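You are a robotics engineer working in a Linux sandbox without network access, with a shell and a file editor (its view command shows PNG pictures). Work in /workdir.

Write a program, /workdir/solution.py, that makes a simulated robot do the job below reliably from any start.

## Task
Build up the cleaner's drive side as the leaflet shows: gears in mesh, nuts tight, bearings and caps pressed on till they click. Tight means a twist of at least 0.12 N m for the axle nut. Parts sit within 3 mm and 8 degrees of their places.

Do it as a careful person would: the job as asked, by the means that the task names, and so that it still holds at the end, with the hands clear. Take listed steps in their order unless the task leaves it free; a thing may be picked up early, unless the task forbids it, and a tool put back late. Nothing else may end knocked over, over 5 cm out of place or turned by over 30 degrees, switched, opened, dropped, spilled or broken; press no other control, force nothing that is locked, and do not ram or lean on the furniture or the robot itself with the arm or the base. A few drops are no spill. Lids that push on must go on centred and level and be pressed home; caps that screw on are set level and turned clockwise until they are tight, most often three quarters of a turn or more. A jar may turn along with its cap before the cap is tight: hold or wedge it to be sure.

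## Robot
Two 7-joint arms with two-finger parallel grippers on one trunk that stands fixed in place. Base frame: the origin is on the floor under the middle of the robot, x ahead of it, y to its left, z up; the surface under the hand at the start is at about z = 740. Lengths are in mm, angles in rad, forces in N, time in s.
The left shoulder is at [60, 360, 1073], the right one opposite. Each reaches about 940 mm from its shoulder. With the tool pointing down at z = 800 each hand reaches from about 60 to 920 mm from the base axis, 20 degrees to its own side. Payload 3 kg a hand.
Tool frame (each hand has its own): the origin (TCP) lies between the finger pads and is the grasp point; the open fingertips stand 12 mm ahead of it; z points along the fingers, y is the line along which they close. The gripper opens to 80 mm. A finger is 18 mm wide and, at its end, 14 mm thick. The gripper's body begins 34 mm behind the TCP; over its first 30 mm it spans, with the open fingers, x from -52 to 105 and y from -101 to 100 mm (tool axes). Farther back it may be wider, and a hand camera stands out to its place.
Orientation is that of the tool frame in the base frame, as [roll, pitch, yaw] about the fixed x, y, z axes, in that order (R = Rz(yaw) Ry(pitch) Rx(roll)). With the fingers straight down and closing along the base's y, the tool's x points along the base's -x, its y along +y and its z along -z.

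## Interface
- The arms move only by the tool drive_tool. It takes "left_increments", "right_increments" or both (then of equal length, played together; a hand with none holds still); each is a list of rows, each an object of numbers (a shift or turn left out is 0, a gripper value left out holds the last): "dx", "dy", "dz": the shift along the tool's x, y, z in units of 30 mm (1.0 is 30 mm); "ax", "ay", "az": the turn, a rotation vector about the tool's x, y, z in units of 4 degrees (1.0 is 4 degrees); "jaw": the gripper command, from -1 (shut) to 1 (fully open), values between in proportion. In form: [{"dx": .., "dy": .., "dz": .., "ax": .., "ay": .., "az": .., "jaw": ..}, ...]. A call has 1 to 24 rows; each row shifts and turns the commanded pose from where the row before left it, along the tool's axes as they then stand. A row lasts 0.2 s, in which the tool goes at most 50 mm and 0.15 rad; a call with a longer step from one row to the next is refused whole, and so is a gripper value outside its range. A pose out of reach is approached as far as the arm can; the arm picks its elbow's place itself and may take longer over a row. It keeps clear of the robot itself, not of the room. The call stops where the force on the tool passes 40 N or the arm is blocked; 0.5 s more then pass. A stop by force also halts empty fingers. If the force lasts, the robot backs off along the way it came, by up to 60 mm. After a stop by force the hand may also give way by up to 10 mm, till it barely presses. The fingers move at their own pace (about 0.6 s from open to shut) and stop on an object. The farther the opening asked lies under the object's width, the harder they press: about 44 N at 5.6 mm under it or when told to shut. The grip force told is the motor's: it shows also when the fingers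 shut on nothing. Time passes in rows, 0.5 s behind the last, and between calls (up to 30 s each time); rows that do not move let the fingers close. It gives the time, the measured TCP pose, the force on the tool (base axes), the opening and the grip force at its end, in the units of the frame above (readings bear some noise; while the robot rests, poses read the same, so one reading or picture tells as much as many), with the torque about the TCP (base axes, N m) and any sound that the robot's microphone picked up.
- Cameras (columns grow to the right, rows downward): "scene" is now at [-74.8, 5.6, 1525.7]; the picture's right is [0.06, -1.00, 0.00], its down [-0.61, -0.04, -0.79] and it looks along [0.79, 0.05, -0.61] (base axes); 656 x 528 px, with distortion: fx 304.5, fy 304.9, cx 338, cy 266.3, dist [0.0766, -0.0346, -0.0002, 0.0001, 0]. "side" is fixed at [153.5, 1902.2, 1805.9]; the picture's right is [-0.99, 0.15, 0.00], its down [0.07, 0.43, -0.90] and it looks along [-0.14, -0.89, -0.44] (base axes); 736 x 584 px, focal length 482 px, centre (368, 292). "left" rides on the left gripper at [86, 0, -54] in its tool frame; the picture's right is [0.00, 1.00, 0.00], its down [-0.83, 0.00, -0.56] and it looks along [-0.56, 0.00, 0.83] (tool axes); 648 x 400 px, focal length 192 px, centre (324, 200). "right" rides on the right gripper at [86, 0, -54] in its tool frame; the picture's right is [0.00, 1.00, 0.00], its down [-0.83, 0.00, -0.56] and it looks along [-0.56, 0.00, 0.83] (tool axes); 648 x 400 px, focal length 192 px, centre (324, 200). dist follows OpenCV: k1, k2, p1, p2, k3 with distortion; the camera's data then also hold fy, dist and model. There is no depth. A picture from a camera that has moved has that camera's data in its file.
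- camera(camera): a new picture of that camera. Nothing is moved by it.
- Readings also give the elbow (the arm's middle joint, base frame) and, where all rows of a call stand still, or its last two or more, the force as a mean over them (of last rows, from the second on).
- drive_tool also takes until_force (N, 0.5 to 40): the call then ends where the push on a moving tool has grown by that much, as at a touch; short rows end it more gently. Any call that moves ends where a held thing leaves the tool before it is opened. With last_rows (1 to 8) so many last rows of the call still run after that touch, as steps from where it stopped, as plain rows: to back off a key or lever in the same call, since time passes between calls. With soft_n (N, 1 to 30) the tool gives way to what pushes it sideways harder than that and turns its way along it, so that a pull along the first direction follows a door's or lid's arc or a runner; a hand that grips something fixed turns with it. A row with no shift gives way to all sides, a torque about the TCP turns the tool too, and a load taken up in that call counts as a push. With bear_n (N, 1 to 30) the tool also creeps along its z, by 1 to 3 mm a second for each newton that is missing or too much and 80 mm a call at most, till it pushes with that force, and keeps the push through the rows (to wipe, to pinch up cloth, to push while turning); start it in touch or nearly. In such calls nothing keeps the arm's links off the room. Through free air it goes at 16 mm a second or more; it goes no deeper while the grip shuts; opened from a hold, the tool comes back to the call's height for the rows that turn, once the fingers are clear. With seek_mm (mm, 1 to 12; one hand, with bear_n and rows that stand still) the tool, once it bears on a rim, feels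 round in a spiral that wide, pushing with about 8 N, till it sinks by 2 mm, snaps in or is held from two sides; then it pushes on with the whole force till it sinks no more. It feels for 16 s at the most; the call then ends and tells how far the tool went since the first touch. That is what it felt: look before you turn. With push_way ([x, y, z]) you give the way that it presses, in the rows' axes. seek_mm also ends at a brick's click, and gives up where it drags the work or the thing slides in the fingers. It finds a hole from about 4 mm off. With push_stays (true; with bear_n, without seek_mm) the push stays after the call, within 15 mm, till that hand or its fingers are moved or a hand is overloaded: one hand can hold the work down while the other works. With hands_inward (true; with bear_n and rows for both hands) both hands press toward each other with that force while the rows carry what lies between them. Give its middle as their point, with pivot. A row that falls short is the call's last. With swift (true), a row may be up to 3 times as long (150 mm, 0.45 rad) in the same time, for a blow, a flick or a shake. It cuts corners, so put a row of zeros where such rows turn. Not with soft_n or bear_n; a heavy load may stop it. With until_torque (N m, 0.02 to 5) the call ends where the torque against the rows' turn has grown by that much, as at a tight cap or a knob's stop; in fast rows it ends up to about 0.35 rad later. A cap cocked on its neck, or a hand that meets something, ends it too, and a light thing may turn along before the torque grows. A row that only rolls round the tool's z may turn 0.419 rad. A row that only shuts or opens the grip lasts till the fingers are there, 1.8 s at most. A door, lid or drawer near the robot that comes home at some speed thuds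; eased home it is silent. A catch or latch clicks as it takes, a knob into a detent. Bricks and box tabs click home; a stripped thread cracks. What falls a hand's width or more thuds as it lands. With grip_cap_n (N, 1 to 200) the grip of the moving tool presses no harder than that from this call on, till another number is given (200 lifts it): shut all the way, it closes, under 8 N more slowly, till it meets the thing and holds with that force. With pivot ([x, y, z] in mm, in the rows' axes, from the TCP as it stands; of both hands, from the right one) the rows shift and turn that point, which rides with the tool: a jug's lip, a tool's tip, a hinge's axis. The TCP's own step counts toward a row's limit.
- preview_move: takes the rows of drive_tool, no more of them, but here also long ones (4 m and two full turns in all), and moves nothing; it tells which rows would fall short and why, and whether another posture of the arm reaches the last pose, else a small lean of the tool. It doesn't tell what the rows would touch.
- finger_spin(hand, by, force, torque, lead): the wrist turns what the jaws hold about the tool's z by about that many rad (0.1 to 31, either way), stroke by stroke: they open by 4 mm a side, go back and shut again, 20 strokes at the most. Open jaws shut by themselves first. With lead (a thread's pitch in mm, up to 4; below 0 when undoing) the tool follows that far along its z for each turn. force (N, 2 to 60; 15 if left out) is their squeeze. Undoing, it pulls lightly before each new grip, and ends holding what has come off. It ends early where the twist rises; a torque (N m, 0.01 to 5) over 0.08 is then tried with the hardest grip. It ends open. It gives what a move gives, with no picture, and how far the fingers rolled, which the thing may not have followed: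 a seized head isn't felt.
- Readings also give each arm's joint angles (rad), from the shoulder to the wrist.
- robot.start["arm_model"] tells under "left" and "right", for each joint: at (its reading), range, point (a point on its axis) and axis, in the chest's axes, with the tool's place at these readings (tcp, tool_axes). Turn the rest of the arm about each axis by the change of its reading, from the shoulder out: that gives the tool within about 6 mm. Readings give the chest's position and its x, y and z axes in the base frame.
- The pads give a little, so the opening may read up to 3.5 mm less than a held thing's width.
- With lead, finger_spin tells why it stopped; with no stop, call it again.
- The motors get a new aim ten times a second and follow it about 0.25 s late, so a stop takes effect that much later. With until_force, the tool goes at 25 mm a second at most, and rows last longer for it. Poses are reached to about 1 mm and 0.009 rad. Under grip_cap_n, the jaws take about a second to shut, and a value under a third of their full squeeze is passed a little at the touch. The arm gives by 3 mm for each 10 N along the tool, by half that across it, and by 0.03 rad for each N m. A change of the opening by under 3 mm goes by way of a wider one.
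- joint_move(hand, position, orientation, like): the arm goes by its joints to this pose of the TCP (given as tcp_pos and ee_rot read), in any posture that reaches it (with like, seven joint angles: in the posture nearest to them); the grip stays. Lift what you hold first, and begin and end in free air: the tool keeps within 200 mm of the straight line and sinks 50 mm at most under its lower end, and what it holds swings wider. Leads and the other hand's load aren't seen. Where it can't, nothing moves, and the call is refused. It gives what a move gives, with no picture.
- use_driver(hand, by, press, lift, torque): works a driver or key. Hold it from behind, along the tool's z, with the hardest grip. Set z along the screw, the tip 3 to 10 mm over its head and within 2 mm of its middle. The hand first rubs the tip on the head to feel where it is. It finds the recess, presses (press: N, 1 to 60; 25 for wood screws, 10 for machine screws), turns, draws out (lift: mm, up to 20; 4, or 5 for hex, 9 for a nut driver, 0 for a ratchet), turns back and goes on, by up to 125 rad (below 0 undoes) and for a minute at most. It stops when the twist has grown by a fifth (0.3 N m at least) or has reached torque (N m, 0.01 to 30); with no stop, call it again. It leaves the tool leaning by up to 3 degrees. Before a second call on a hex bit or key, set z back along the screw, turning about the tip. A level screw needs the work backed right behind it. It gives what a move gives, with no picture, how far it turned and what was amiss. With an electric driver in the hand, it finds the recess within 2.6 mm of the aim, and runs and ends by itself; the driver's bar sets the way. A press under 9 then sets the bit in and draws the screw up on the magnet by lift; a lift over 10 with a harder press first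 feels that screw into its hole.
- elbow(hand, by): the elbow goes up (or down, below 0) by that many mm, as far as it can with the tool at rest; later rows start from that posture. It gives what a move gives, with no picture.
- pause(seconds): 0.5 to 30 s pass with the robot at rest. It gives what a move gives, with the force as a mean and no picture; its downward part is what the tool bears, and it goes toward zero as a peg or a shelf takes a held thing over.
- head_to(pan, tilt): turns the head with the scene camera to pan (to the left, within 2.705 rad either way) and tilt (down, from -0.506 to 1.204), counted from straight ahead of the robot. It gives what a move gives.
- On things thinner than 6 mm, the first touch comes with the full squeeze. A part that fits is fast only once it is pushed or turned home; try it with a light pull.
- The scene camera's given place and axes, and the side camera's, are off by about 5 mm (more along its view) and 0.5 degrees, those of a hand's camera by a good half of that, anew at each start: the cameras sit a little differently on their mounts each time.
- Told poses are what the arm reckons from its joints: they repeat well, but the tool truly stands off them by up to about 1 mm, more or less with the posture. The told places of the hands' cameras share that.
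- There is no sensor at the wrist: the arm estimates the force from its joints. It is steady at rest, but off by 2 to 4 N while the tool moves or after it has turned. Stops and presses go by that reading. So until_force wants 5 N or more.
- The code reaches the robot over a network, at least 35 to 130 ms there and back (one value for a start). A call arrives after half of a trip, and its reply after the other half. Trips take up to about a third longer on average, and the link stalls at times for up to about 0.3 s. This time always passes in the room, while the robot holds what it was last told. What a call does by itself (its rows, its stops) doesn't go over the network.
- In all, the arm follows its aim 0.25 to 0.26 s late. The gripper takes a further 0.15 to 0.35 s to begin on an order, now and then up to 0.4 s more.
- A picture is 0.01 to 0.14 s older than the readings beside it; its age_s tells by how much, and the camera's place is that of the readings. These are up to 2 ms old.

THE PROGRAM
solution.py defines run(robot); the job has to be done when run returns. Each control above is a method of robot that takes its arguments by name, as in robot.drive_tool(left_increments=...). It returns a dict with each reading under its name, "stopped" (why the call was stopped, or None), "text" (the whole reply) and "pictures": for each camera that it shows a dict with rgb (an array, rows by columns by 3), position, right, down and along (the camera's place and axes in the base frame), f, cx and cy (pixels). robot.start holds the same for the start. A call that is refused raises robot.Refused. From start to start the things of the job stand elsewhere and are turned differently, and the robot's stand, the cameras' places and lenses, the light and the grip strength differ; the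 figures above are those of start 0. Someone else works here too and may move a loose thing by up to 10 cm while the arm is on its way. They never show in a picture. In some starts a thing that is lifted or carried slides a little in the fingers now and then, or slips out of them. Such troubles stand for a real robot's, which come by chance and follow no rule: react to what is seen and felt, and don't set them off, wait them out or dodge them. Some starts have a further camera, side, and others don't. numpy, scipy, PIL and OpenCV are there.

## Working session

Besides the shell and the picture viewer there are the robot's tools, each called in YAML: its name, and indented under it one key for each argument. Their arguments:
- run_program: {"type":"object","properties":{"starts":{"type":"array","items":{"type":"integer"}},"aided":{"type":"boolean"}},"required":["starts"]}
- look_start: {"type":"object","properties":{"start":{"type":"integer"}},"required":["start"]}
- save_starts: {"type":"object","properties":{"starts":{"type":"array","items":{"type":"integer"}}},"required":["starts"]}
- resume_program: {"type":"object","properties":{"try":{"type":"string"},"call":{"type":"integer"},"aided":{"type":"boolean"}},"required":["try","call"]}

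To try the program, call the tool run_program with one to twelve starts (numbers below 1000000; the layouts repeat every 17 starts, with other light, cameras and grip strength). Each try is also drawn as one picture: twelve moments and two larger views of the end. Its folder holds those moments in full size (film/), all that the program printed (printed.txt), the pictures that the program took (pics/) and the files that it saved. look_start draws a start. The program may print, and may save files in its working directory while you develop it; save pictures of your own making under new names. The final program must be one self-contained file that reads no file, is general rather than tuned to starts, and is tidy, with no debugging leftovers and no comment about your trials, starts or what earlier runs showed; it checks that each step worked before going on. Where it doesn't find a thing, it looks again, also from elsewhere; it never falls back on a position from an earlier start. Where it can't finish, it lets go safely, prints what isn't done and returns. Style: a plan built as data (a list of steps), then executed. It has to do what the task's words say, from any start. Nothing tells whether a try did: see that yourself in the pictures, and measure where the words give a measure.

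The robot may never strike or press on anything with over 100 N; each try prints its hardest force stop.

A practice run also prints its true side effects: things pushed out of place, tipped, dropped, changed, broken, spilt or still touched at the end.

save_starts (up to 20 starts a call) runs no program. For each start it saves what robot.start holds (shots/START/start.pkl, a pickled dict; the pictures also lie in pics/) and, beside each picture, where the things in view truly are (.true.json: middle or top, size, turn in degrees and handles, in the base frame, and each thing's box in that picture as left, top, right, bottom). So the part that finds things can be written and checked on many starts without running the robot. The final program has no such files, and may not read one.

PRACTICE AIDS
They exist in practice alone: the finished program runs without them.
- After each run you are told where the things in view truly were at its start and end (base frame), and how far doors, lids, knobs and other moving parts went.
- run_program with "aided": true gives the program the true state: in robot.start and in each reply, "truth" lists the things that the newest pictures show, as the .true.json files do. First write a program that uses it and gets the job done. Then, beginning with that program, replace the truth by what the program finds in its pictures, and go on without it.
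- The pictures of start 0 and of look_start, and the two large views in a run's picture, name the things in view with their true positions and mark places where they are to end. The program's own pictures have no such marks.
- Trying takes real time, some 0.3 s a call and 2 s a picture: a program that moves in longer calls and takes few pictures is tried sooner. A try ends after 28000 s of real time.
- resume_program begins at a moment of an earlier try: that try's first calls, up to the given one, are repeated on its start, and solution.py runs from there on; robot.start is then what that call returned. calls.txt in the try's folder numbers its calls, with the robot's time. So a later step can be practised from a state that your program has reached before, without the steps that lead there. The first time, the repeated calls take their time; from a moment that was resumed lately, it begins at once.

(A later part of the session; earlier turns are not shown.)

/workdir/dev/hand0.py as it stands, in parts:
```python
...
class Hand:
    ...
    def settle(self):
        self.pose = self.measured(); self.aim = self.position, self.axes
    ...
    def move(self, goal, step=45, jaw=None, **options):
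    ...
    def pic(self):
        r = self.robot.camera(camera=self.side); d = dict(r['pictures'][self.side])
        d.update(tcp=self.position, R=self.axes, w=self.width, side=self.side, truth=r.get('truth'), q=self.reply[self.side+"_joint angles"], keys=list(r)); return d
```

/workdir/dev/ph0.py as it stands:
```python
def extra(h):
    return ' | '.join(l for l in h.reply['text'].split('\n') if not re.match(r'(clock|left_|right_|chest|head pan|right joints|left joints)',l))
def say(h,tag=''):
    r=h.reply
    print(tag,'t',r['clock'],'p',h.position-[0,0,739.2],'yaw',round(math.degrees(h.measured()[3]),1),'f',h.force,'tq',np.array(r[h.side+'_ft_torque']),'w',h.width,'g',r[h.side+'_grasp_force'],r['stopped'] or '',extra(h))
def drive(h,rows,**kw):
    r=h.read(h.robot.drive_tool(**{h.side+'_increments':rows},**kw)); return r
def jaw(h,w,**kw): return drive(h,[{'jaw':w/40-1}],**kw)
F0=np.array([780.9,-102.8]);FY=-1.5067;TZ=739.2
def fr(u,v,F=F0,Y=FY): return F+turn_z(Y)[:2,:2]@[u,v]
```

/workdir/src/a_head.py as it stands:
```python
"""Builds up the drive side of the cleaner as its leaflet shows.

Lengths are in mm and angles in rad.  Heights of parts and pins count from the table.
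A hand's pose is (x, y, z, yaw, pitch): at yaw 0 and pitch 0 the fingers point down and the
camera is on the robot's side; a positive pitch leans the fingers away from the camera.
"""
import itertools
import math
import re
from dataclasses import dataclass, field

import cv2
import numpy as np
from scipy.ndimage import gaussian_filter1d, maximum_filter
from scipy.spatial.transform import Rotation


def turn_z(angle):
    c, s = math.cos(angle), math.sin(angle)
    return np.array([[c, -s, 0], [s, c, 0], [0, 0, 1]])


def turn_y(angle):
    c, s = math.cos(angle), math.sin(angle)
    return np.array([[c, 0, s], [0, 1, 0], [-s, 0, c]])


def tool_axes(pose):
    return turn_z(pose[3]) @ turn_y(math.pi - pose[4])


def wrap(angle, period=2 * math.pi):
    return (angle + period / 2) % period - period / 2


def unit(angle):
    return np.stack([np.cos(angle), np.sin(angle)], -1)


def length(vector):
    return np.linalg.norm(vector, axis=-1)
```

run_program:
  starts: [0]
  aided: true

```text
start 0: the program ran to its end; ended at 20 s after 14 calls; force stops 1, the hardest at 40 N; side effects: none; picture: runs/012_start0/film.png
truly, at the start (base frame, mm): cleaner side frame middle [783.0, -103.0, 776.0], turned -86.0 degrees; white pinion middle [656.0, 209.0, 746.0], turned 34.0 degrees; large idler gear middle [906.0, -167.0, 746.0], turned 166.0 degrees; small idler gear middle [606.0, 78.0, 746.0], turned 138.0 degrees; axle spacer middle [755.0, 249.0, 744.0], turned 56.0 degrees; drive wheel middle [840.0, 237.0, 761.0], turned 171.0 degrees; bumper roller middle [590.0, 327.0, 749.0], turned -174.0 degrees; axle spacer middle [553.0, -456.0, 744.0], turned 157.0 degrees; drive wheel middle [696.0, -366.0, 761.0], turned 174.0 degrees;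 bumper roller middle [633.0, -246.0, 749.0], turned -82.0 degrees; gear cover middle [615.0, -130.0, 751.0], turned -100.0 degrees; sealed bearing middle [847.0, 125.0, 744.0], turned 174.0 degrees; axle nut middle [673.0, 49.0, 747.0], turned 160.0 degrees; sealed bearing middle [568.0, -322.0, 744.0], turned -123.0 degrees; axle nut middle [561.0, -223.0, 747.0], turned -12.0 degrees; push cap middle [775.0, -375.0, 746.0], turned 86.0 degrees
truly, at the end (base frame, mm): cleaner side frame middle [764.0, -54.0, 776.0], turned -93.0 degrees; white pinion middle [656.0, 209.0, 746.0], turned 34.0 degrees; large idler gear middle [906.0, -167.0, 746.0], turned 166.0 degrees; small idler gear middle [606.0, 78.0, 746.0], turned 138.0 degrees; axle spacer middle [755.0, 249.0, 744.0], turned 56.0 degrees; drive wheel middle [840.0, 237.0, 761.0], turned 171.0 degrees; bumper roller middle [590.0, 327.0, 749.0], turned -174.0 degrees; axle spacer middle [553.0, -456.0, 744.0], turned 157.0 degrees; drive wheel middle [696.0, -366.0, 761.0], turned 174.0 degrees; bumper roller middle [633.0, -246.0, 749.0], turned -82.0 degrees; gear cover middle [615.0, -130.0, 751.0], turned -100.0 degrees; sealed bearing middle [847.0, 125.0, 744.0], turned 174.0 degrees; axle nut middle [673.0, 49.0, 747.0], turned 160.0 degrees; sealed bearing middle [568.0, -322.0, 744.0], turned -123.0 degrees; axle nut middle [561.0, -223.0, 747.0], turned -12.0 degrees; push cap middle [775.0, -375.0, 746.0], turned 86.0 degrees
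short right [ 737.6 -110.   767.7] [ 739.31 -110.48  767.2     0.06    0.  ] stopped in row 5 (right hand): the force on the tool passed its limit at 40 N (the readings are from after the stop); the commanded pose is now the measured one [0.274, 0.958, 0.101, 1.398, -0.115, 0.798, 0.346]
at post t 5.9 p [ 737.6 -110.    28.5] yaw 3.9 f [-0.8 -1.   0.7] tq [ 0.46 -0.18  0.08] w 34.7 g 0.1 stopped in row 5 (right hand): the force on the tool passed its limit at 40 N (the readings are from after the stop); the commanded pose is now the measured one stops so far: 1, the hardest at 40 N | stopped in row 5 (right hand): the force on the tool passed its limit at 40 N (the readings are from after the stop); the commanded pose is now the measured one
grip t 7.0 p [ 738.4 -110.    28.2] yaw 3.9 f [-1.  -1.   1.7] tq [ 0.54 -0.32  0.04] w 14.9 g 44.3  stops so far: 1, the hardest at 40 N
slide t 8.6 p [739.7 -91.7  28.2] yaw 3.8 f [ 0.8 -4.6  0.2] tq [ 0.85 -0.04 -0.24] w 14.9 g 43.8  stops so far: 1, the hardest at 40 N
slide t 11.1 p [719.5 -55.9  28.3] yaw 3.7 f [ 0.6 -2.9  1.9] tq [ 0.5  -0.02 -0.07] w 14.9 g 44.2  stops so far: 1, the hardest at 40 N
turn t 12.3 p [719.1 -55.3  28.3] yaw -7.8 f [-3.2 -1.5  1.2] tq [ 0.62 -0.23  0.09] w 14.9 g 43.7  stops so far: 1, the hardest at 40 N
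lift t 14.2 p [719.1 -56.1  57.7] yaw -8.0 f [-0.4 -1.6 -5.2] tq [ 0.35  0.11 -0.34] w 14.6 g 44.0  stops so far: 1, the hardest at 40 N
pause t 15.8 p [719.1 -56.2  57.7] yaw -8.0 f [-0.1 -1.1 -5.1] tq [ 0.32  0.16 -0.28] w 14.6 g 43.7  stops so far: 1, the hardest at 40 N
down t 17.8 p [719.8 -56.2  28.5] yaw -8.0 f [-0.9 -0.5 -1.3] tq [0.65 0.02 0.18] w 14.6 g 43.4  stops so far: 1, the hardest at 40 N
open t 18.9 p [720.  -55.9  28.4] yaw -8.0 f [-0.4 -0.6  2.6] tq [ 0.27 -0.09  0.02] w 34.7 g 0.0  stops so far: 1, the hardest at 40 N
```

```bash
cd /workdir; ls runs/012_start0/film runs/012_start0/pics; cat runs/012_start0/calls.txt
```

```text
runs/012_start0/film:
00_0s.png
01_0s.png
02_6s.png
03_6s.png
04_6s.png
05_11s.png
06_11s.png
07_18s.png
08_18s.png
09_18s.png
10_20s.png
11_20s.png

runs/012_start0/pics:
000_left.json
000_left.png
000_right.json
000_right.png
000_scene.json
000_scene.png
000_side.json
000_side.png
012_right.json
012_right.png
017_right.json
017_right.png
1 2.0 s drive_tool
2 4.2 s drive_tool
3 5.9 s drive_tool
4 7.0 s drive_tool
5 8.6 s drive_tool
6 11.1 s drive_tool
7 12.3 s drive_tool
8 14.2 s drive_tool
9 15.8 s pause
10 15.8 s camera
11 17.8 s drive_tool
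12 18.9 s drive_tool
13 20.3 s drive_tool
14 20.3 s camera
```

View /workdir/runs/012_start0/film.png

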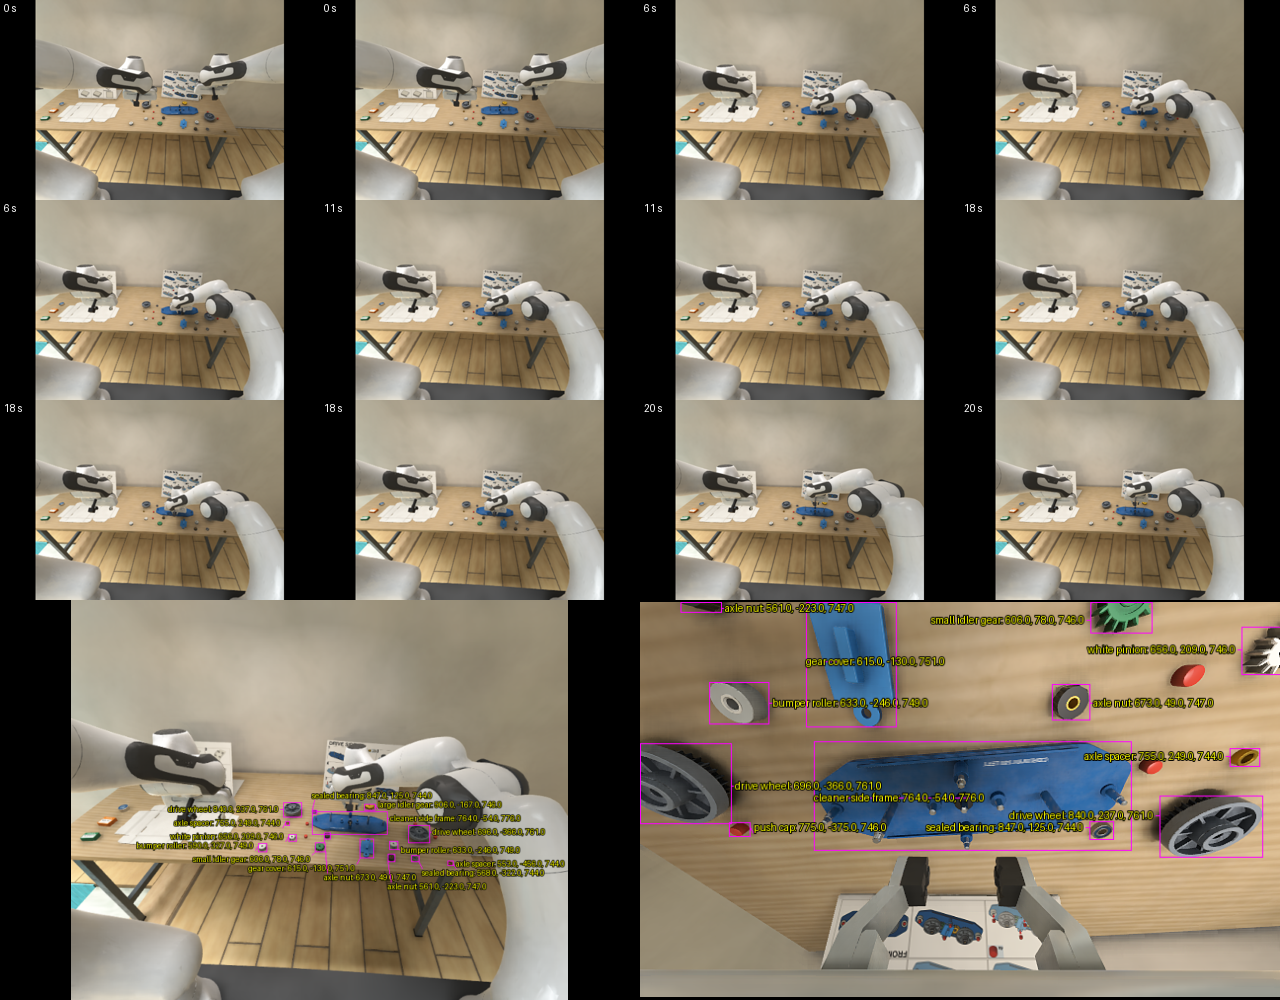

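```bash
cd /workdir; cat > dev/p2.py <<'E'
def probe(h,xy,yaw,z0,z1,tag,w=0):
    h.move([*h.pose[:2],TZ+125,h.pose[3],0]); h.move([*xy,TZ+125,yaw,0],jaw=w); h.move([*xy,TZ+z0,yaw,0],step=25)
    r=h.move([*xy,TZ+z1,yaw,0],step=2.5,until_force=6)
    print(tag,'z',round(h.position[2]-TZ,1),'f',h.force,'dxy',h.position[:2]-xy,(r['stopped'] or '')[:200])
def run(robot):
    h=Hand(robot,'right'); L=Hand(robot,'left'); L.move([480,430,1020,0,0])
    y=FY+math.pi/2
    probe(h,np.array([690,-200.]),0,25,5,'table')
    probe(h,fr(5,-42),y,50,15,'post',35)
    probe(h,fr(130,0),y,50,15,'plate')
    A=fr(91,0)
    for x,yy in ((-42,90),(-33,90),(-28,90),(-42,60),(-42,35),(-55,0),(-62,0),(0,90),(0,108),(28,90),(35,90),(35,50),(45,0),(65,0),(90,0),(90,30),(90,55)):
        yaw=y if x<50 else y-math.pi/2*0+math.pi/2
        R=tool_axes([0,0,0,yaw,0]); probe(h,A-(R@[x,yy,0])[:2],yaw,45,15,str((x,yy)))
    h.move([*h.pose[:2],TZ+125,h.pose[3],0])
E
cat src/a_head.py dev/hand0.py dev/ph0.py dev/p2.py | sed "s/^\( *\)print('short'.*/\1pass/" > solution.py
```

```text
(no output)
```

run_program:
  starts: [0]

```text
start 0: the program ran to its end; ended at 131 s after 82 calls; force stops 0; side effects: none; picture: runs/013_start0/film.png
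truly, at the start (base frame, mm): cleaner side frame middle [783.0, -103.0, 776.0], turned -86.0 degrees; white pinion middle [656.0, 209.0, 746.0], turned 34.0 degrees; large idler gear middle [906.0, -167.0, 746.0], turned 166.0 degrees; small idler gear middle [606.0, 78.0, 746.0], turned 138.0 degrees; axle spacer middle [755.0, 249.0, 744.0], turned 56.0 degrees; drive wheel middle [840.0, 237.0, 761.0], turned 171.0 degrees; bumper roller middle [590.0, 327.0, 749.0], turned -174.0 degrees; axle spacer middle [553.0, -456.0, 744.0], turned 157.0 degrees; drive wheel middle [696.0, -366.0, 761.0], turned 174.0 degrees; bumper roller middle [633.0, -246.0, 749.0], turned -82.0 degrees; gear cover middle [615.0, -130.0, 751.0], turned -100.0 degrees; sealed bearing middle [847.0, 125.0, 744.0], turned 174.0 degrees; axle nut middle [673.0, 49.0, 747.0], turned 160.0 degrees; sealed bearing middle [568.0, -322.0, 744.0], turned -123.0 degrees; axle nut middle [561.0, -223.0, 747.0], turned -12.0 degrees; push cap middle [775.0, -375.0, 746.0], turned 86.0 degrees
truly, at the end (base frame, mm): cleaner side frame middle [782.0, -103.0, 776.0], turned -86.0 degrees; white pinion middle [656.0, 209.0, 746.0], turned 34.0 degrees; large idler gear middle [885.0, -244.0, 746.0], turned 168.0 degrees; small idler gear middle [606.0, 78.0, 746.0], turned 138.0 degrees; axle spacer middle [755.0, 249.0, 744.0], turned 56.0 degrees; drive wheel middle [840.0, 237.0, 761.0], turned 171.0 degrees; bumper roller middle [590.0, 327.0, 749.0], turned -174.0 degrees; axle spacer middle [553.0, -456.0, 744.0], turned 157.0 degrees; drive wheel middle [696.0, -366.0, 761.0], turned 174.0 degrees; bumper roller middle [633.0, -246.0, 749.0], turned -82.0 degrees; gear cover middle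 [615.0, -130.0, 751.0], turned -100.0 degrees; sealed bearing middle [847.0, 125.0, 744.0], turned 174.0 degrees; axle nut middle [673.0, 49.0, 747.0], turned 160.0 degrees; sealed bearing middle [568.0, -322.0, 744.0], turned -123.0 degrees; axle nut middle [561.0, -223.0, 747.0], turned -12.0 degrees; push cap middle [775.0, -375.0, 746.0], turned 86.0 degrees
w's line, as far along as the tool got
(-42, 35) z 24.3 f [-0.1 -0.7  0.8] dxy [0.64 0.13] stopped in row 11 (right hand): the force on the tool changed by as much as was asked; the commanded pose now lies on the row's line, as far along as the tool got
(-55, 0) z 28.5 f [-0.5 -0.8  2.1] dxy [-0.54  0.14] stopped in row 9 (right hand): the force on the tool changed by as much as was asked; the commanded pose now lies on the row's line, as far along as the tool got
(-62, 0) z 28.3 f [1.  0.7 1.8] dxy [ 0.84 -0.12] stopped in row 9 (right hand): the force on the tool changed by as much as was asked; the commanded pose now lies on the row's line, as far along as the tool got
(0, 90) z 38.4 f [ 0.   1.2 -0.2] dxy [-0.59  0.03] stopped in row 5 (right hand): the force on the tool changed by as much as was asked; the commanded pose now lies on the row's line, as far along as the tool got
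(0, 108) z 14.4 f [-0.2  1.1  0.8] dxy [-0.35 -0.31] 
(28, 90) z 24.2 f [-1.7 -1.8  1.3] dxy [-0.44 -0.07] stopped in row 10 (right hand): the force on the tool changed by as much as was asked; the commanded pose now lies on the row's line, as far along as the tool got
(35, 90) z 24.3 f [-0.6 -0.9  1. ] dxy [-0.22 -0.01] stopped in row 11 (right hand): the force on the tool changed by as much as was asked; the commanded pose now lies on the row's line, as far along as the tool got
(35, 50) z 24.3 f [0.5 0.7 1.2] dxy [ 0.14 -0.63] stopped in row 11 (right hand): the force on the tool changed by as much as was asked; the commanded pose now lies on the row's line, as far along as the tool got
(45, 0) z 28.3 f [ 0.4 -0.6  0.3] dxy [0.36 0.33] stopped in row 9 (right hand): the force on the tool changed by as much as was asked; the commanded pose now lies on the row's line, as far along as the tool got
(65, 0) z 32.2 f [-0.5 -0.5  0.5] dxy [-0.67  0.25] stopped in row 7 (right hand): the force on the tool changed by as much as was asked; the commanded pose now lies on the row's line, as far along as the tool got
(90, 0) z 47.2 f [ 1.5 -1.   0.9] dxy [ 1.14 -0.  ] stopped in row 3 (right hand): the force on the tool changed by as much as was asked; the commanded pose now lies on the row's line, as far along as the tool got
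(90, 30) z 64.8 f [ 0.8 -0.9  2.1] dxy [6.5  0.28] stopped in row 3 (right hand): the force on the tool changed by as much as was asked; the commanded pose now lies on the row's line, as far along as the tool got
(90, 55) z 85.3 f [0.4 1.1 1.7] dxy [-10.85  -2.72]
```

```bash
cd /workdir; cut -c1-70 runs/013_start0/printed.txt
```

```text
table z 13.2 f [-0.1 -1.7 -0.4] dxy [-0.6 -0.1] stopped in row 7 (righ
post z 28.4 f [ 1.4 -0.5  0.1] dxy [0.29 0.38] stopped in row 11 (righ
plate z 39.1 f [-1.  -0.8  1.1] dxy [1.37 0.13] stopped in row 7 (righ
(-42, 90) z 24.2 f [1.  0.8 1.8] dxy [-1.38  0.12] stopped in row 10 (
(-33, 90) z 24.2 f [-0.9 -0.6  0.6] dxy [0.54 0.04] stopped in row 11 
(-28, 90) z 24.2 f [0.9 0.5 0.6] dxy [ 0.15 -0.18] stopped in row 11 (
(-42, 60) z 24.2 f [ 0.8  0.6 -0.6] dxy [-0.76 -0.42] stopped in row 1
(-42, 35) z 24.3 f [-0.1 -0.7  0.8] dxy [0.64 0.13] stopped in row 11 
(-55, 0) z 28.5 f [-0.5 -0.8  2.1] dxy [-0.54  0.14] stopped in row 9 
(-62, 0) z 28.3 f [1.  0.7 1.8] dxy [ 0.84 -0.12] stopped in row 9 (ri
(0, 90) z 38.4 f [ 0.   1.2 -0.2] dxy [-0.59  0.03] stopped in row 5 (
(0, 108) z 14.4 f [-0.2  1.1  0.8] dxy [-0.35 -0.31] 
(28, 90) z 24.2 f [-1.7 -1.8  1.3] dxy [-0.44 -0.07] stopped in row 10
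(35, 90) z 24.3 f [-0.6 -0.9  1. ] dxy [-0.22 -0.01] stopped in row 11
(35, 50) z 24.3 f [0.5 0.7 1.2] dxy [ 0.14 -0.63] stopped in row 11 (r
(45, 0) z 28.3 f [ 0.4 -0.6  0.3] dxy [0.36 0.33] stopped in row 9 (ri
(65, 0) z 32.2 f [-0.5 -0.5  0.5] dxy [-0.67  0.25] stopped in row 7 (
(90, 0) z 47.2 f [ 1.5 -1.   0.9] dxy [ 1.14 -0.  ] stopped in row 3 (
(90, 30) z 64.8 f [ 0.8 -0.9  2.1] dxy [6.5  0.28] stopped in row 3 (r
(90, 55) z 85.3 f [0.4 1.1 1.7] dxy [-10.85  -2.72] 
```

```bash
cd /workdir
cat >> dev/ph0.py <<'E'
def to(h,xy,z,yaw=None,**kw): return h.move([*xy,TZ+z,h.pose[3] if yaw is None else yaw,0],**kw)
def pick(h,xy,tip,w,yaw=0,double=True):
    xy=np.array(xy,float)-[1.3,0]
    to(h,h.pose[:2],140); to(h,xy,140,yaw+(math.pi/2 if double else 0),jaw=w); to(h,xy,tip+12,step=25)
    if double:
        jaw(h,0); jaw(h,w); to(h,xy,tip+45); to(h,xy,tip+45,yaw); to(h,xy,tip+12,step=25)
    jaw(h,0); say(h,'grip'); to(h,xy,140)
def trial(h,xy,z0,z1,tag,F=10):
    to(h,xy,z0,step=25); e=h.position[:2]-xy
    r=to(h,xy,z1,step=2,until_force=F)
    print(tag,'err',e,'z',round(h.position[2]-TZ,1),'f',h.force,'dxy',h.position[:2]-xy,'w',h.width,(r['stopped'] or '')[:20],extra(h)[:0] if r['stopped'] else extra(h))
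    h.settle()
E
cat > dev/p3.py <<'E'
def run(robot):
    h=Hand(robot,'right'); L=Hand(robot,'left'); L.move([480,430,1020,0,0]); P={}
    y=FY+math.pi/2
    pick(h,(553,-456),1.5,35)
    A=fr(91,0); to(h,A,140,y+math.pi/2); to(h,A,100); P['spacer']=h.pic()
    for o in ((0,0),(1,0),(-1,0),(0,1),(0,-1),(2,0),(-2,0),(0,2),(0,-2),(3,0),(-3,0),(0,0)):
        trial(h,A+o,92,62,'spacer'+str(o)); to(h,h.pose[:2],92,step=10)
    trial(h,A,92,45,'spacer'); jaw(h,30); say(h); to(h,A,140); P['spacer1']=h.pic()
    pick(h,(606,78),2,65)
    A=fr(40.5,0); to(h,A,140,y+math.pi/2); to(h,A,60); P['gear']=h.pic()
    for o in ((0,0),(1,0),(-1,0),(0,1),(0,-1),(2,0),(-2,0),(0,2),(0,-2),(3,0),(-3,0),(0,0)):
        trial(h,A+o,55,28,'gear'+str(o)); to(h,h.pose[:2],55,step=10)
    trial(h,A,55,28,'gear'); jaw(h,55); say(h); to(h,A,140); P['gear1']=h.pic()
    pickle.dump(P,open('close.pkl','wb'))
E
cat src/a_head.py dev/hand0.py dev/ph0.py dev/p3.py | sed "s/^\( *\)print('short'.*/\1pass/" > solution.py
```

```text
(no output)
```

run_program:
  starts: [0]

```text
start 0: the program ran to its end; ended at 171 s after 109 calls; force stops 0; side effects: none; picture: runs/014_start0/film.png
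truly, at the start (base frame, mm): cleaner side frame middle [783.0, -103.0, 776.0], turned -86.0 degrees; white pinion middle [656.0, 209.0, 746.0], turned 34.0 degrees; large idler gear middle [906.0, -167.0, 746.0], turned 166.0 degrees; small idler gear middle [606.0, 78.0, 746.0], turned 138.0 degrees; axle spacer middle [755.0, 249.0, 744.0], turned 56.0 degrees; drive wheel middle [840.0, 237.0, 761.0], turned 171.0 degrees; bumper roller middle [590.0, 327.0, 749.0], turned -174.0 degrees; axle spacer middle [553.0, -456.0, 744.0], turned 157.0 degrees; drive wheel middle [696.0, -366.0, 761.0], turned 174.0 degrees; bumper roller middle [633.0, -246.0, 749.0], turned -82.0 degrees; gear cover middle [615.0, -130.0, 751.0], turned -100.0 degrees; sealed bearing middle [847.0, 125.0, 744.0], turned 174.0 degrees; axle nut middle [673.0, 49.0, 747.0], turned 160.0 degrees; sealed bearing middle [568.0, -322.0, 744.0], turned -123.0 degrees; axle nut middle [561.0, -223.0, 747.0], turned -12.0 degrees; push cap middle [775.0, -375.0, 746.0], turned 86.0 degrees
truly, at the end (base frame, mm): cleaner side frame middle [778.0, -104.0, 776.0], turned -89.0 degrees; white pinion middle [656.0, 209.0, 746.0], turned 34.0 degrees; large idler gear middle [906.0, -167.0, 746.0], turned 166.0 degrees; small idler gear middle [802.0, -137.0, 773.0], turned -85.0 degrees; axle spacer middle [755.0, 249.0, 744.0], turned 56.0 degrees; drive wheel middle [840.0, 237.0, 761.0], turned 171.0 degrees; bumper roller middle [590.0, 327.0, 749.0], turned -174.0 degrees; axle spacer middle [781.0, -194.0, 755.0], turned -99.0 degrees; drive wheel middle [696.0, -366.0, 761.0], turned 174.0 degrees; bumper roller middle [633.0, -246.0, 749.0], turned -82.0 degrees; gear cover middle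 [615.0, -130.0, 751.0], turned -100.0 degrees; sealed bearing middle [847.0, 125.0, 744.0], turned 174.0 degrees; axle nut middle [673.0, 49.0, 747.0], turned 160.0 degrees; sealed bearing middle [568.0, -322.0, 744.0], turned -123.0 degrees; axle nut middle [561.0, -223.0, 747.0], turned -12.0 degrees; push cap middle [775.0, -375.0, 746.0], turned 86.0 degrees
dxy [ 0.17 -0.49] w 17.1 stopped in row 12 (r 
spacer(0, -1) err [-0.73  0.71] z 61.8 f [ 0.  -0.5  1.5] dxy [0.17 1.01] w 17.1  
spacer(2, 0) err [-0.33  0.01] z 83.6 f [ 0.9 -0.3  0.4] dxy [-0.53 -0.09] w 17.1 stopped in row 8 (ri 
spacer(-2, 0) err [ 0.47 -0.09] z 62.2 f [-1.5  0.6  0.9] dxy [ 0.27 -0.19] w 17.1  
spacer(0, 2) err [ 0.07 -0.19] z 84.8 f [-0.6  1.2  2.7] dxy [-0.13 -0.39] w 17.1 stopped in row 7 (ri 
spacer(0, -2) err [-0.03  0.61] z 77.0 f [-0.5 -0.3  0.7] dxy [-0.63  1.41] w 17.1 stopped in row 12 (r 
spacer(3, 0) err [-0.13 -1.09] z 85.5 f [0.2 0.6 1.2] dxy [ 1.67 -0.79] w 17.1 stopped in row 8 (ri 
spacer(-3, 0) err [-1.23  0.01] z 61.6 f [-2.6 -2.4  0.7] dxy [-1.23 -0.39] w 17.1  
spacer(0, 0) err [-0.23  0.11] z 85.5 f [1.7 0.4 1.3] dxy [0.97 0.31] w 17.1 stopped in row 8 (ri 
spacer err [-0.93 -0.29] z 85.4 f [-0.4  0.5  1. ] dxy [ 0.07 -0.09] w 17.1 stopped in row 8 (ri 
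 t 89.1 p [ 785.8 -193.7   85.4] yaw 93.8 f [0.5 0.6 0.4] tq [ 0.12  0.14 -0.09] w 29.8 g 0.0  
grip t 105.8 p [603.6  78.   13.9] yaw 0.0 f [ 0.5 -2.2 -0.6] tq [ 0.34  0.71 -0.01] w 43.1 g 44.2  
gear(0, 0) err [-0.59  0.12] z 47.1 f [-1.4 -0.7 -0.2] dxy [-1.09  0.22] w 43.1 stopped in row 8 (ri 
gear(1, 0) err [ 0.21 -0.68] z 47.8 f [-0.7  0.3  0.3] dxy [ 1.31 -0.18] w 43.1 stopped in row 9 (ri 
gear(-1, 0) err [-0.89 -0.28] z 45.5 f [-1.3 -0.1  1. ] dxy [-1.09 -0.28] w 43.1 stopped in row 9 (ri 
gear(0, 1) err [0.41 0.12] z 48.1 f [-0.6 -0.7  0. ] dxy [1.11 0.52] w 43.1 stopped in row 8 (ri 
gear(0, -1) err [-1.09  0.22] z 46.1 f [-1.  -0.4  0.7] dxy [-1.49  0.32] w 43.1 stopped in row 8 (ri 
gear(2, 0) err [ 0.41 -0.48] z 48.1 f [-2.5  1.2  0.3] dxy [ 1.61 -0.18] w 43.1 stopped in row 9 (ri 
gear(-2, 0) err [-0.99 -0.58] z 32.9 f [-1.9  0.6  0.7] dxy [-0.29 -0.48] w 43.1 stopped in row 14 (r 
gear(0, 2) err [-0.69  0.02] z 47.7 f [ 0.2 -0.2  0.5] dxy [0.31 0.32] w 43.1 stopped in row 8 (ri 
gear(0, -2) err [-0.99  0.02] z 46.9 f [-0.5  1.2 -0.1] dxy [-1.39  0.62] w 43.1 stopped in row 8 (ri 
gear(3, 0) err [-0.29 -0.88] z 47.9 f [0.8 1.1 0.8] dxy [ 1.11 -0.68] w 43.1 stopped in row 8 (ri 
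gear(-3, 0) err [-0.59 -0.08] z 32.8 f [-1.  -0.6  5.6] dxy [-0.09 -0.28] w 43.1  
gear(0, 0) err [-0.49 -0.08] z 47.8 f [-1.4  0.2  1.6] dxy [0.61 0.32] w 43.1 stopped in row 8 (ri 
gear err [-0.79 -0.38] z 47.8 f [-0.4  0.5 -0.1] dxy [0.01 0.52] w 43.1 stopped in row 8 (ri 
 t 169.4 p [ 782.5 -143.    47.9] yaw 93.6 f [ 0.   0.5 -1.3] tq [ 0.14 -0.18  0.05] w 55.2 g 0.2
```

```bash
cd /workdir; cut -c1-170 runs/014_start0/printed.txt; tail -3 runs/014_start0/calls.txt
```

```text
grip t 18.0 p [ 551.5 -456.1   13.4] yaw 0.2 f [-0.1 -1.4  1.9] tq [ 0.4  -0.17 -0.05] w 17.4 g 44.5  
spacer(0, 0) err [-0.23  0.41] z 61.7 f [0.8 0.  2. ] dxy [-0.13  0.01] w 17.4  
spacer(1, 0) err [-0.03  0.11] z 76.4 f [-0.5 -1.  -0.7] dxy [-0.43  0.11] w 17.4 stopped in row 12 (r 
spacer(-1, 0) err [ 0.37 -0.19] z 61.9 f [ 0.  -1.5  1.6] dxy [ 0.47 -0.19] w 17.4  
spacer(0, 1) err [-0.33  0.01] z 76.5 f [ 0.4 -0.3  1. ] dxy [ 0.17 -0.49] w 17.1 stopped in row 12 (r 
spacer(0, -1) err [-0.73  0.71] z 61.8 f [ 0.  -0.5  1.5] dxy [0.17 1.01] w 17.1  
spacer(2, 0) err [-0.33  0.01] z 83.6 f [ 0.9 -0.3  0.4] dxy [-0.53 -0.09] w 17.1 stopped in row 8 (ri 
spacer(-2, 0) err [ 0.47 -0.09] z 62.2 f [-1.5  0.6  0.9] dxy [ 0.27 -0.19] w 17.1  
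spacer(0, 2) err [ 0.07 -0.19] z 84.8 f [-0.6  1.2  2.7] dxy [-0.13 -0.39] w 17.1 stopped in row 7 (ri 
spacer(0, -2) err [-0.03  0.61] z 77.0 f [-0.5 -0.3  0.7] dxy [-0.63  1.41] w 17.1 stopped in row 12 (r 
spacer(3, 0) err [-0.13 -1.09] z 85.5 f [0.2 0.6 1.2] dxy [ 1.67 -0.79] w 17.1 stopped in row 8 (ri 
spacer(-3, 0) err [-1.23  0.01] z 61.6 f [-2.6 -2.4  0.7] dxy [-1.23 -0.39] w 17.1  
spacer(0, 0) err [-0.23  0.11] z 85.5 f [1.7 0.4 1.3] dxy [0.97 0.31] w 17.1 stopped in row 8 (ri 
spacer err [-0.93 -0.29] z 85.4 f [-0.4  0.5  1. ] dxy [ 0.07 -0.09] w 17.1 stopped in row 8 (ri 
 t 89.1 p [ 785.8 -193.7   85.4] yaw 93.8 f [0.5 0.6 0.4] tq [ 0.12  0.14 -0.09] w 29.8 g 0.0  
grip t 105.8 p [603.6  78.   13.9] yaw 0.0 f [ 0.5 -2.2 -0.6] tq [ 0.34  0.71 -0.01] w 43.1 g 44.2  
gear(0, 0) err [-0.59  0.12] z 47.1 f [-1.4 -0.7 -0.2] dxy [-1.09  0.22] w 43.1 stopped in row 8 (ri 
gear(1, 0) err [ 0.21 -0.68] z 47.8 f [-0.7  0.3  0.3] dxy [ 1.31 -0.18] w 43.1 stopped in row 9 (ri 
gear(-1, 0) err [-0.89 -0.28] z 45.5 f [-1.3 -0.1  1. ] dxy [-1.09 -0.28] w 43.1 stopped in row 9 (ri 
gear(0, 1) err [0.41 0.12] z 48.1 f [-0.6 -0.7  0. ] dxy [1.11 0.52] w 43.1 stopped in row 8 (ri 
gear(0, -1) err [-1.09  0.22] z 46.1 f [-1.  -0.4  0.7] dxy [-1.49  0.32] w 43.1 stopped in row 8 (ri 
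gear(2, 0) err [ 0.41 -0.48] z 48.1 f [-2.5  1.2  0.3] dxy [ 1.61 -0.18] w 43.1 stopped in row 9 (ri 
gear(-2, 0) err [-0.99 -0.58] z 32.9 f [-1.9  0.6  0.7] dxy [-0.29 -0.48] w 43.1 stopped in row 14 (r 
gear(0, 2) err [-0.69  0.02] z 47.7 f [ 0.2 -0.2  0.5] dxy [0.31 0.32] w 43.1 stopped in row 8 (ri 
gear(0, -2) err [-0.99  0.02] z 46.9 f [-0.5  1.2 -0.1] dxy [-1.39  0.62] w 43.1 stopped in row 8 (ri 
gear(3, 0) err [-0.29 -0.88] z 47.9 f [0.8 1.1 0.8] dxy [ 1.11 -0.68] w 43.1 stopped in row 8 (ri 
gear(-3, 0) err [-0.59 -0.08] z 32.8 f [-1.  -0.6  5.6] dxy [-0.09 -0.28] w 43.1  
gear(0, 0) err [-0.49 -0.08] z 47.8 f [-1.4  0.2  1.6] dxy [0.61 0.32] w 43.1 stopped in row 8 (ri 
gear err [-0.79 -0.38] z 47.8 f [-0.4  0.5 -0.1] dxy [0.01 0.52] w 43.1 stopped in row 8 (ri 
 t 169.4 p [ 782.5 -143.    47.9] yaw 93.6 f [ 0.   0.5 -1.3] tq [ 0.14 -0.18  0.05] w 55.2 g 0.2  
107 169.4 s drive_tool
108 170.8 s drive_tool
109 170.8 s camera
```

```bash
cd /workdir; cat >> dev/ph0.py <<'E'
def seek(h,xy,z0,tag,F=10,mm=4,n=4):
    to(h,xy,z0,step=25); e=h.position[:2]-xy; t=h.reply['clock']
    r=drive(h,[{}]*n,bear_n=F,seek_mm=mm)
    print(tag,'err',e,'z',round(h.position[2]-TZ,1),'f',h.force,'dxy',h.position[:2]-xy,'w',h.width,'dt',round(r['clock']-t,1),extra(h))
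    h.settle()
E
cat > dev/p4.py <<'E'
def run(robot):
    h=Hand(robot,'right'); L=Hand(robot,'left'); L.move([480,430,1020,0,0]); P={}
    y=FY+math.pi/2
    pick(h,(606,78),2,65)
    A=fr(40.5,0); to(h,A,140,y+math.pi/2); to(h,A,60); P['gear']=h.pic()
    for o in ((0,0),(1,0),(-1,0),(0,1),(0,-1),(2,0),(-2,0),(0,2),(0,-2),(3,0),(-3,0),(0,0)):
        seek(h,A+o,51,'gear'+str(o))
        if h.position[2]-TZ<36: A=h.position[:2].copy(); print('  pin',A)
        to(h,h.pose[:2],55,step=10)
    seek(h,A,51,'gear'); jaw(h,55); say(h); to(h,A,140); P['gear1']=h.pic()
    pickle.dump(P,open('close.pkl','wb'))
E
cat src/a_head.py dev/hand0.py dev/ph0.py dev/p4.py | sed "s/^\( *\)print('short'.*/\1pass/" > solution.py
```

```text
(no output)
```

run_program:
  starts: [0]

```text
start 0: the program ran to its end; ended at 187 s after 55 calls; force stops 10, the hardest at 40 N; side effects: none; picture: runs/015_start0/film.png
truly, at the start (base frame, mm): cleaner side frame middle [783.0, -103.0, 776.0], turned -86.0 degrees; white pinion middle [656.0, 209.0, 746.0], turned 34.0 degrees; large idler gear middle [906.0, -167.0, 746.0], turned 166.0 degrees; small idler gear middle [606.0, 78.0, 746.0], turned 138.0 degrees; axle spacer middle [755.0, 249.0, 744.0], turned 56.0 degrees; drive wheel middle [840.0, 237.0, 761.0], turned 171.0 degrees; bumper roller middle [590.0, 327.0, 749.0], turned -174.0 degrees; axle spacer middle [553.0, -456.0, 744.0], turned 157.0 degrees; drive wheel middle [696.0, -366.0, 761.0], turned 174.0 degrees; bumper roller middle [633.0, -246.0, 749.0], turned -82.0 degrees; gear cover middle [615.0, -130.0, 751.0], turned -100.0 degrees; sealed bearing middle [847.0, 125.0, 744.0], turned 174.0 degrees; axle nut middle [673.0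, 49.0, 747.0], turned 160.0 degrees; sealed bearing middle [568.0, -322.0, 744.0], turned -123.0 degrees; axle nut middle [561.0, -223.0, 747.0], turned -12.0 degrees; push cap middle [775.0, -375.0, 746.0], turned 86.0 degrees
truly, at the end (base frame, mm): cleaner side frame middle [767.0, -44.0, 776.0], turned -87.0 degrees; white pinion middle [656.0, 209.0, 746.0], turned 34.0 degrees; large idler gear middle [906.0, -167.0, 746.0], turned 166.0 degrees; small idler gear middle [735.0, -79.0, 759.0], turned -139.0 degrees; axle spacer middle [755.0, 249.0, 744.0], turned 56.0 degrees; drive wheel middle [840.0, 237.0, 761.0], turned 171.0 degrees; bumper roller middle [590.0, 327.0, 749.0], turned -174.0 degrees; axle spacer middle [553.0, -456.0, 744.0], turned 157.0 degrees; drive wheel middle [696.0, -366.0, 761.0], turned 174.0 degrees; bumper roller middle [633.0, -246.0, 749.0], turned -82.0 degrees; gear cover middle [615.0, -130.0, 751.0], turned -100.0 degrees; sealed bearing middle [847.0, 125.0, 744.0], turned 174.0 degrees; axle nut middle [673.0, 49.0, 747.0], turned 160.0 degrees; sealed bearing middle [568.0, -322.0, 744.0], turned -123.0 degrees; axle nut middle [561.0, -223.0, 747.0], turned -12.0 degrees; push cap middle [775.0, -375.0, 746.0], turned 86.0 degrees
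ow the measured one
  pin [ 774.6 -130. ]
gear(0, 2) err [0.4 0.8] z 24.5 f [-4.9 -1.7 11.9] dxy [-4.4  8. ] w 0.3 dt 8.5 the right tool went since the first touch: [-5.1, 7.8, 0.0] | stops so far: 4, the hardest at 40 N
  pin [ 770.2 -120. ]
gear(0, -2) err [ 0.6 -0.3] z 24.3 f [-2.1  1.   4.1] dxy [-3.5  0.8] w 0.0 dt 8.9 the right tool went since the first touch: [-4.0, 0.9, 0.0] | stops so far: 5, the hardest at 40 N | stopped in row 4 (right hand): the force on the tool passed its limit at 40 N (the readings are from after the stop); the commanded pose is now the measured one
  pin [ 766.7 -121.2]
gear(3, 0) err [-0.8 -0.1] z 24.4 f [-0.4  0.7  5. ] dxy [-5.   4.1] w 0.0 dt 12.0 the right tool went since the first touch: [-4.9, 4.7, 0.0] | stops so far: 6, the hardest at 40 N | stopped in row 4 (right hand): the force on the tool passed its limit at 40 N (the readings are from after the stop); the commanded pose is now the measured one
  pin [ 764.7 -117.1]
gear(-3, 0) err [0.7 0.5] z 24.2 f [-0.7  1.7  3.4] dxy [1.  0.4] w 0.0 dt 5.1 the right tool went since the first touch: [0.4, 0.2, 0.0] | stops so far: 7, the hardest at 40 N | stopped in row 4 (right hand): the force on the tool passed its limit at 40 N (the readings are from after the stop); the commanded pose is now the measured one
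  pin [ 762.7 -116.7]
gear(0, 0) err [ 0.6 -0.4] z 24.2 f [-1.4  2.1  3.2] dxy [0.7 0.6] w 0.0 dt 5.3 the right tool went since the first touch: [0.0, 0.9, 0.0] | stops so far: 8, the hardest at 40 N | stopped in row 4 (right hand): the force on the tool passed its limit at 40 N (the readings are from after the stop); the commanded pose is now the measured one
  pin [ 763.4 -116.1]
gear err [ 0.3 -0.6] z 24.3 f [-1.2  0.6  5.1] dxy [-0.1  5.2] w 0.0 dt 8.9 the right tool went since the first touch: [-0.7, 5.9, 0.0] | stops so far: 9, the hardest at 40 N | stopped in row 4 (right hand): the force on the tool passed its limit at 40 N (the readings are from after the stop); the commanded pose is now the measured one
 t 185.3 p [ 762.8 -110.7   24.5] yaw 99.0 f [-0.2  1.1  3.1] tq [ 0.34 -1.   -0.25] w 50.5 g 0.0 stopped in row 1 (right hand): the force on the tool passed its limit at 40 N (the readings are from after the stop); the commanded pose is now the measured one stops so far: 10, the hardest at 40 N | stopped in row 1 (right hand): the force on the tool passed its limit at 40 N (the readings are from after the stop); the commanded pose is now the measured one
```

```bash
cd /workdir; cut -c1-370 runs/015_start0/printed.txt | head -14
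```

```text
grip t 18.9 p [603.9  77.7  13.7] yaw 0.0 f [-0.9 -0.2  1.2] tq [ 0.35 -0.33  0.02] w 43.1 g 44.2  
gear(0, 0) err [ 0.61 -0.08] z 47.5 f [-1.1  0.9  3. ] dxy [-2.79  2.42] w 0.0 dt 8.6 the right tool went since the first touch: [-2.8, 2.9, 0.2] | stops so far: 1, the hardest at 40 N | stopped in row 4 (right hand): the force on the tool passed its limit at 40 N (the readings are from after the stop); the commanded pose is now the measured one
gear(1, 0) err [-0.09 -0.38] z 47.2 f [ 2.4 -3.   9.6] dxy [-4.49  2.82] w 0.3 dt 17.4 the right tool went since the first touch: [-4.3, 3.2, 0.0] | stops so far: 1, the hardest at 40 N
gear(-1, 0) err [-0.99  2.62] z 47.2 f [1.9 2.6 8.6] dxy [-2.89 13.92] w 0.3 dt 11.5 the right tool went since the first touch: [-1.8, 11.2, -0.1] | stops so far: 1, the hardest at 40 N
gear(0, 1) err [ 0.61 -0.68] z 37.0 f [-0.7  1.2  3.8] dxy [-1.69  0.32] w 0.0 dt 6.2 the right tool went since the first touch: [-2.4, -0.1, 0.3] | stops so far: 2, the hardest at 40 N | stopped in row 4 (right hand): the force on the tool passed its limit at 40 N (the readings are from after the stop); the commanded pose is now the measured one
gear(0, -1) err [ 0.01 -0.18] z 24.3 f [-2.2  1.   6.2] dxy [-2.79  6.42] w 0.0 dt 9.6 the right tool went since the first touch: [-2.9, 6.2, 0.0] | stops so far: 3, the hardest at 40 N | stopped in row 4 (right hand): the force on the tool passed its limit at 40 N (the readings are from after the stop); the commanded pose is now the measured one
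  pin [ 780.7 -137.8]
gear(2, 0) err [-0.4 -0.1] z 24.3 f [-2.1  4.1 10.4] dxy [-8.3  4.7] w 0.3 dt 14.2 the right tool went since the first touch: [-8.2, 4.8, 0.0] | stops so far: 3, the hardest at 40 N
  pin [ 774.4 -133.1]
gear(-2, 0) err [-0.1 -0.5] z 24.2 f [-0.8  1.2  4. ] dxy [2.2 3.1] w 0.0 dt 13.6 the right tool went since the first touch: [1.8, 3.3, 0.0] | stops so far: 4, the hardest at 40 N | stopped in row 4 (right hand): the force on the tool passed its limit at 40 N (the readings are from after the stop); the commanded pose is now the measured one
  pin [ 774.6 -130. ]
gear(0, 2) err [0.4 0.8] z 24.5 f [-4.9 -1.7 11.9] dxy [-4.4  8. ] w 0.3 dt 8.5 the right tool went since the first touch: [-5.1, 7.8, 0.0] | stops so far: 4, the hardest at 40 N
  pin [ 770.2 -120. ]
gear(0, -2) err [ 0.6 -0.3] z 24.3 f [-2.1  1.   4.1] dxy [-3.5  0.8] w 0.0 dt 8.9 the right tool went since the first touch: [-4.0, 0.9, 0.0] | stops so far: 5, the hardest at 40 N | stopped in row 4 (right hand): the force on the tool passed its limit at 40 N (the readings are from after the stop); the commanded pose is now the measured one
```

```bash
cd /workdir; cat runs/015_start0/calls.txt | sed -n 10,22p; python - <<'E'
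import pickle,cv2,numpy as np
P=pickle.load(open('runs/015_start0/close.pkl','rb'));Q=pickle.load(open('runs/014_start0/close.pkl','rb'))
ims=[P['gear'],Q['gear'],Q['spacer'],Q['gear1']]
print([p['w'] for p in ims])
ims=[cv2.resize(p['rgb'][130:350,174:474],None,fx=3,fy=3,interpolation=cv2.INTER_CUBIC) for p in ims]
cv2.imwrite('pics/a.png',np.vstack([np.hstack(ims[:2]),np.hstack(ims[2:])])[...,::-1])
E
```

```text
10 18.9 s drive_tool
11 20.2 s drive_tool
12 24.5 s drive_tool
13 25.6 s drive_tool
14 25.6 s camera
15 26.6 s drive_tool
16 35.2 s drive_tool
17 36.1 s drive_tool
18 37.1 s drive_tool
19 54.5 s drive_tool
20 55.4 s drive_tool
21 56.4 s drive_tool
22 67.9 s drive_tool
[0.0, 43.1, 17.4, 55.2]
```

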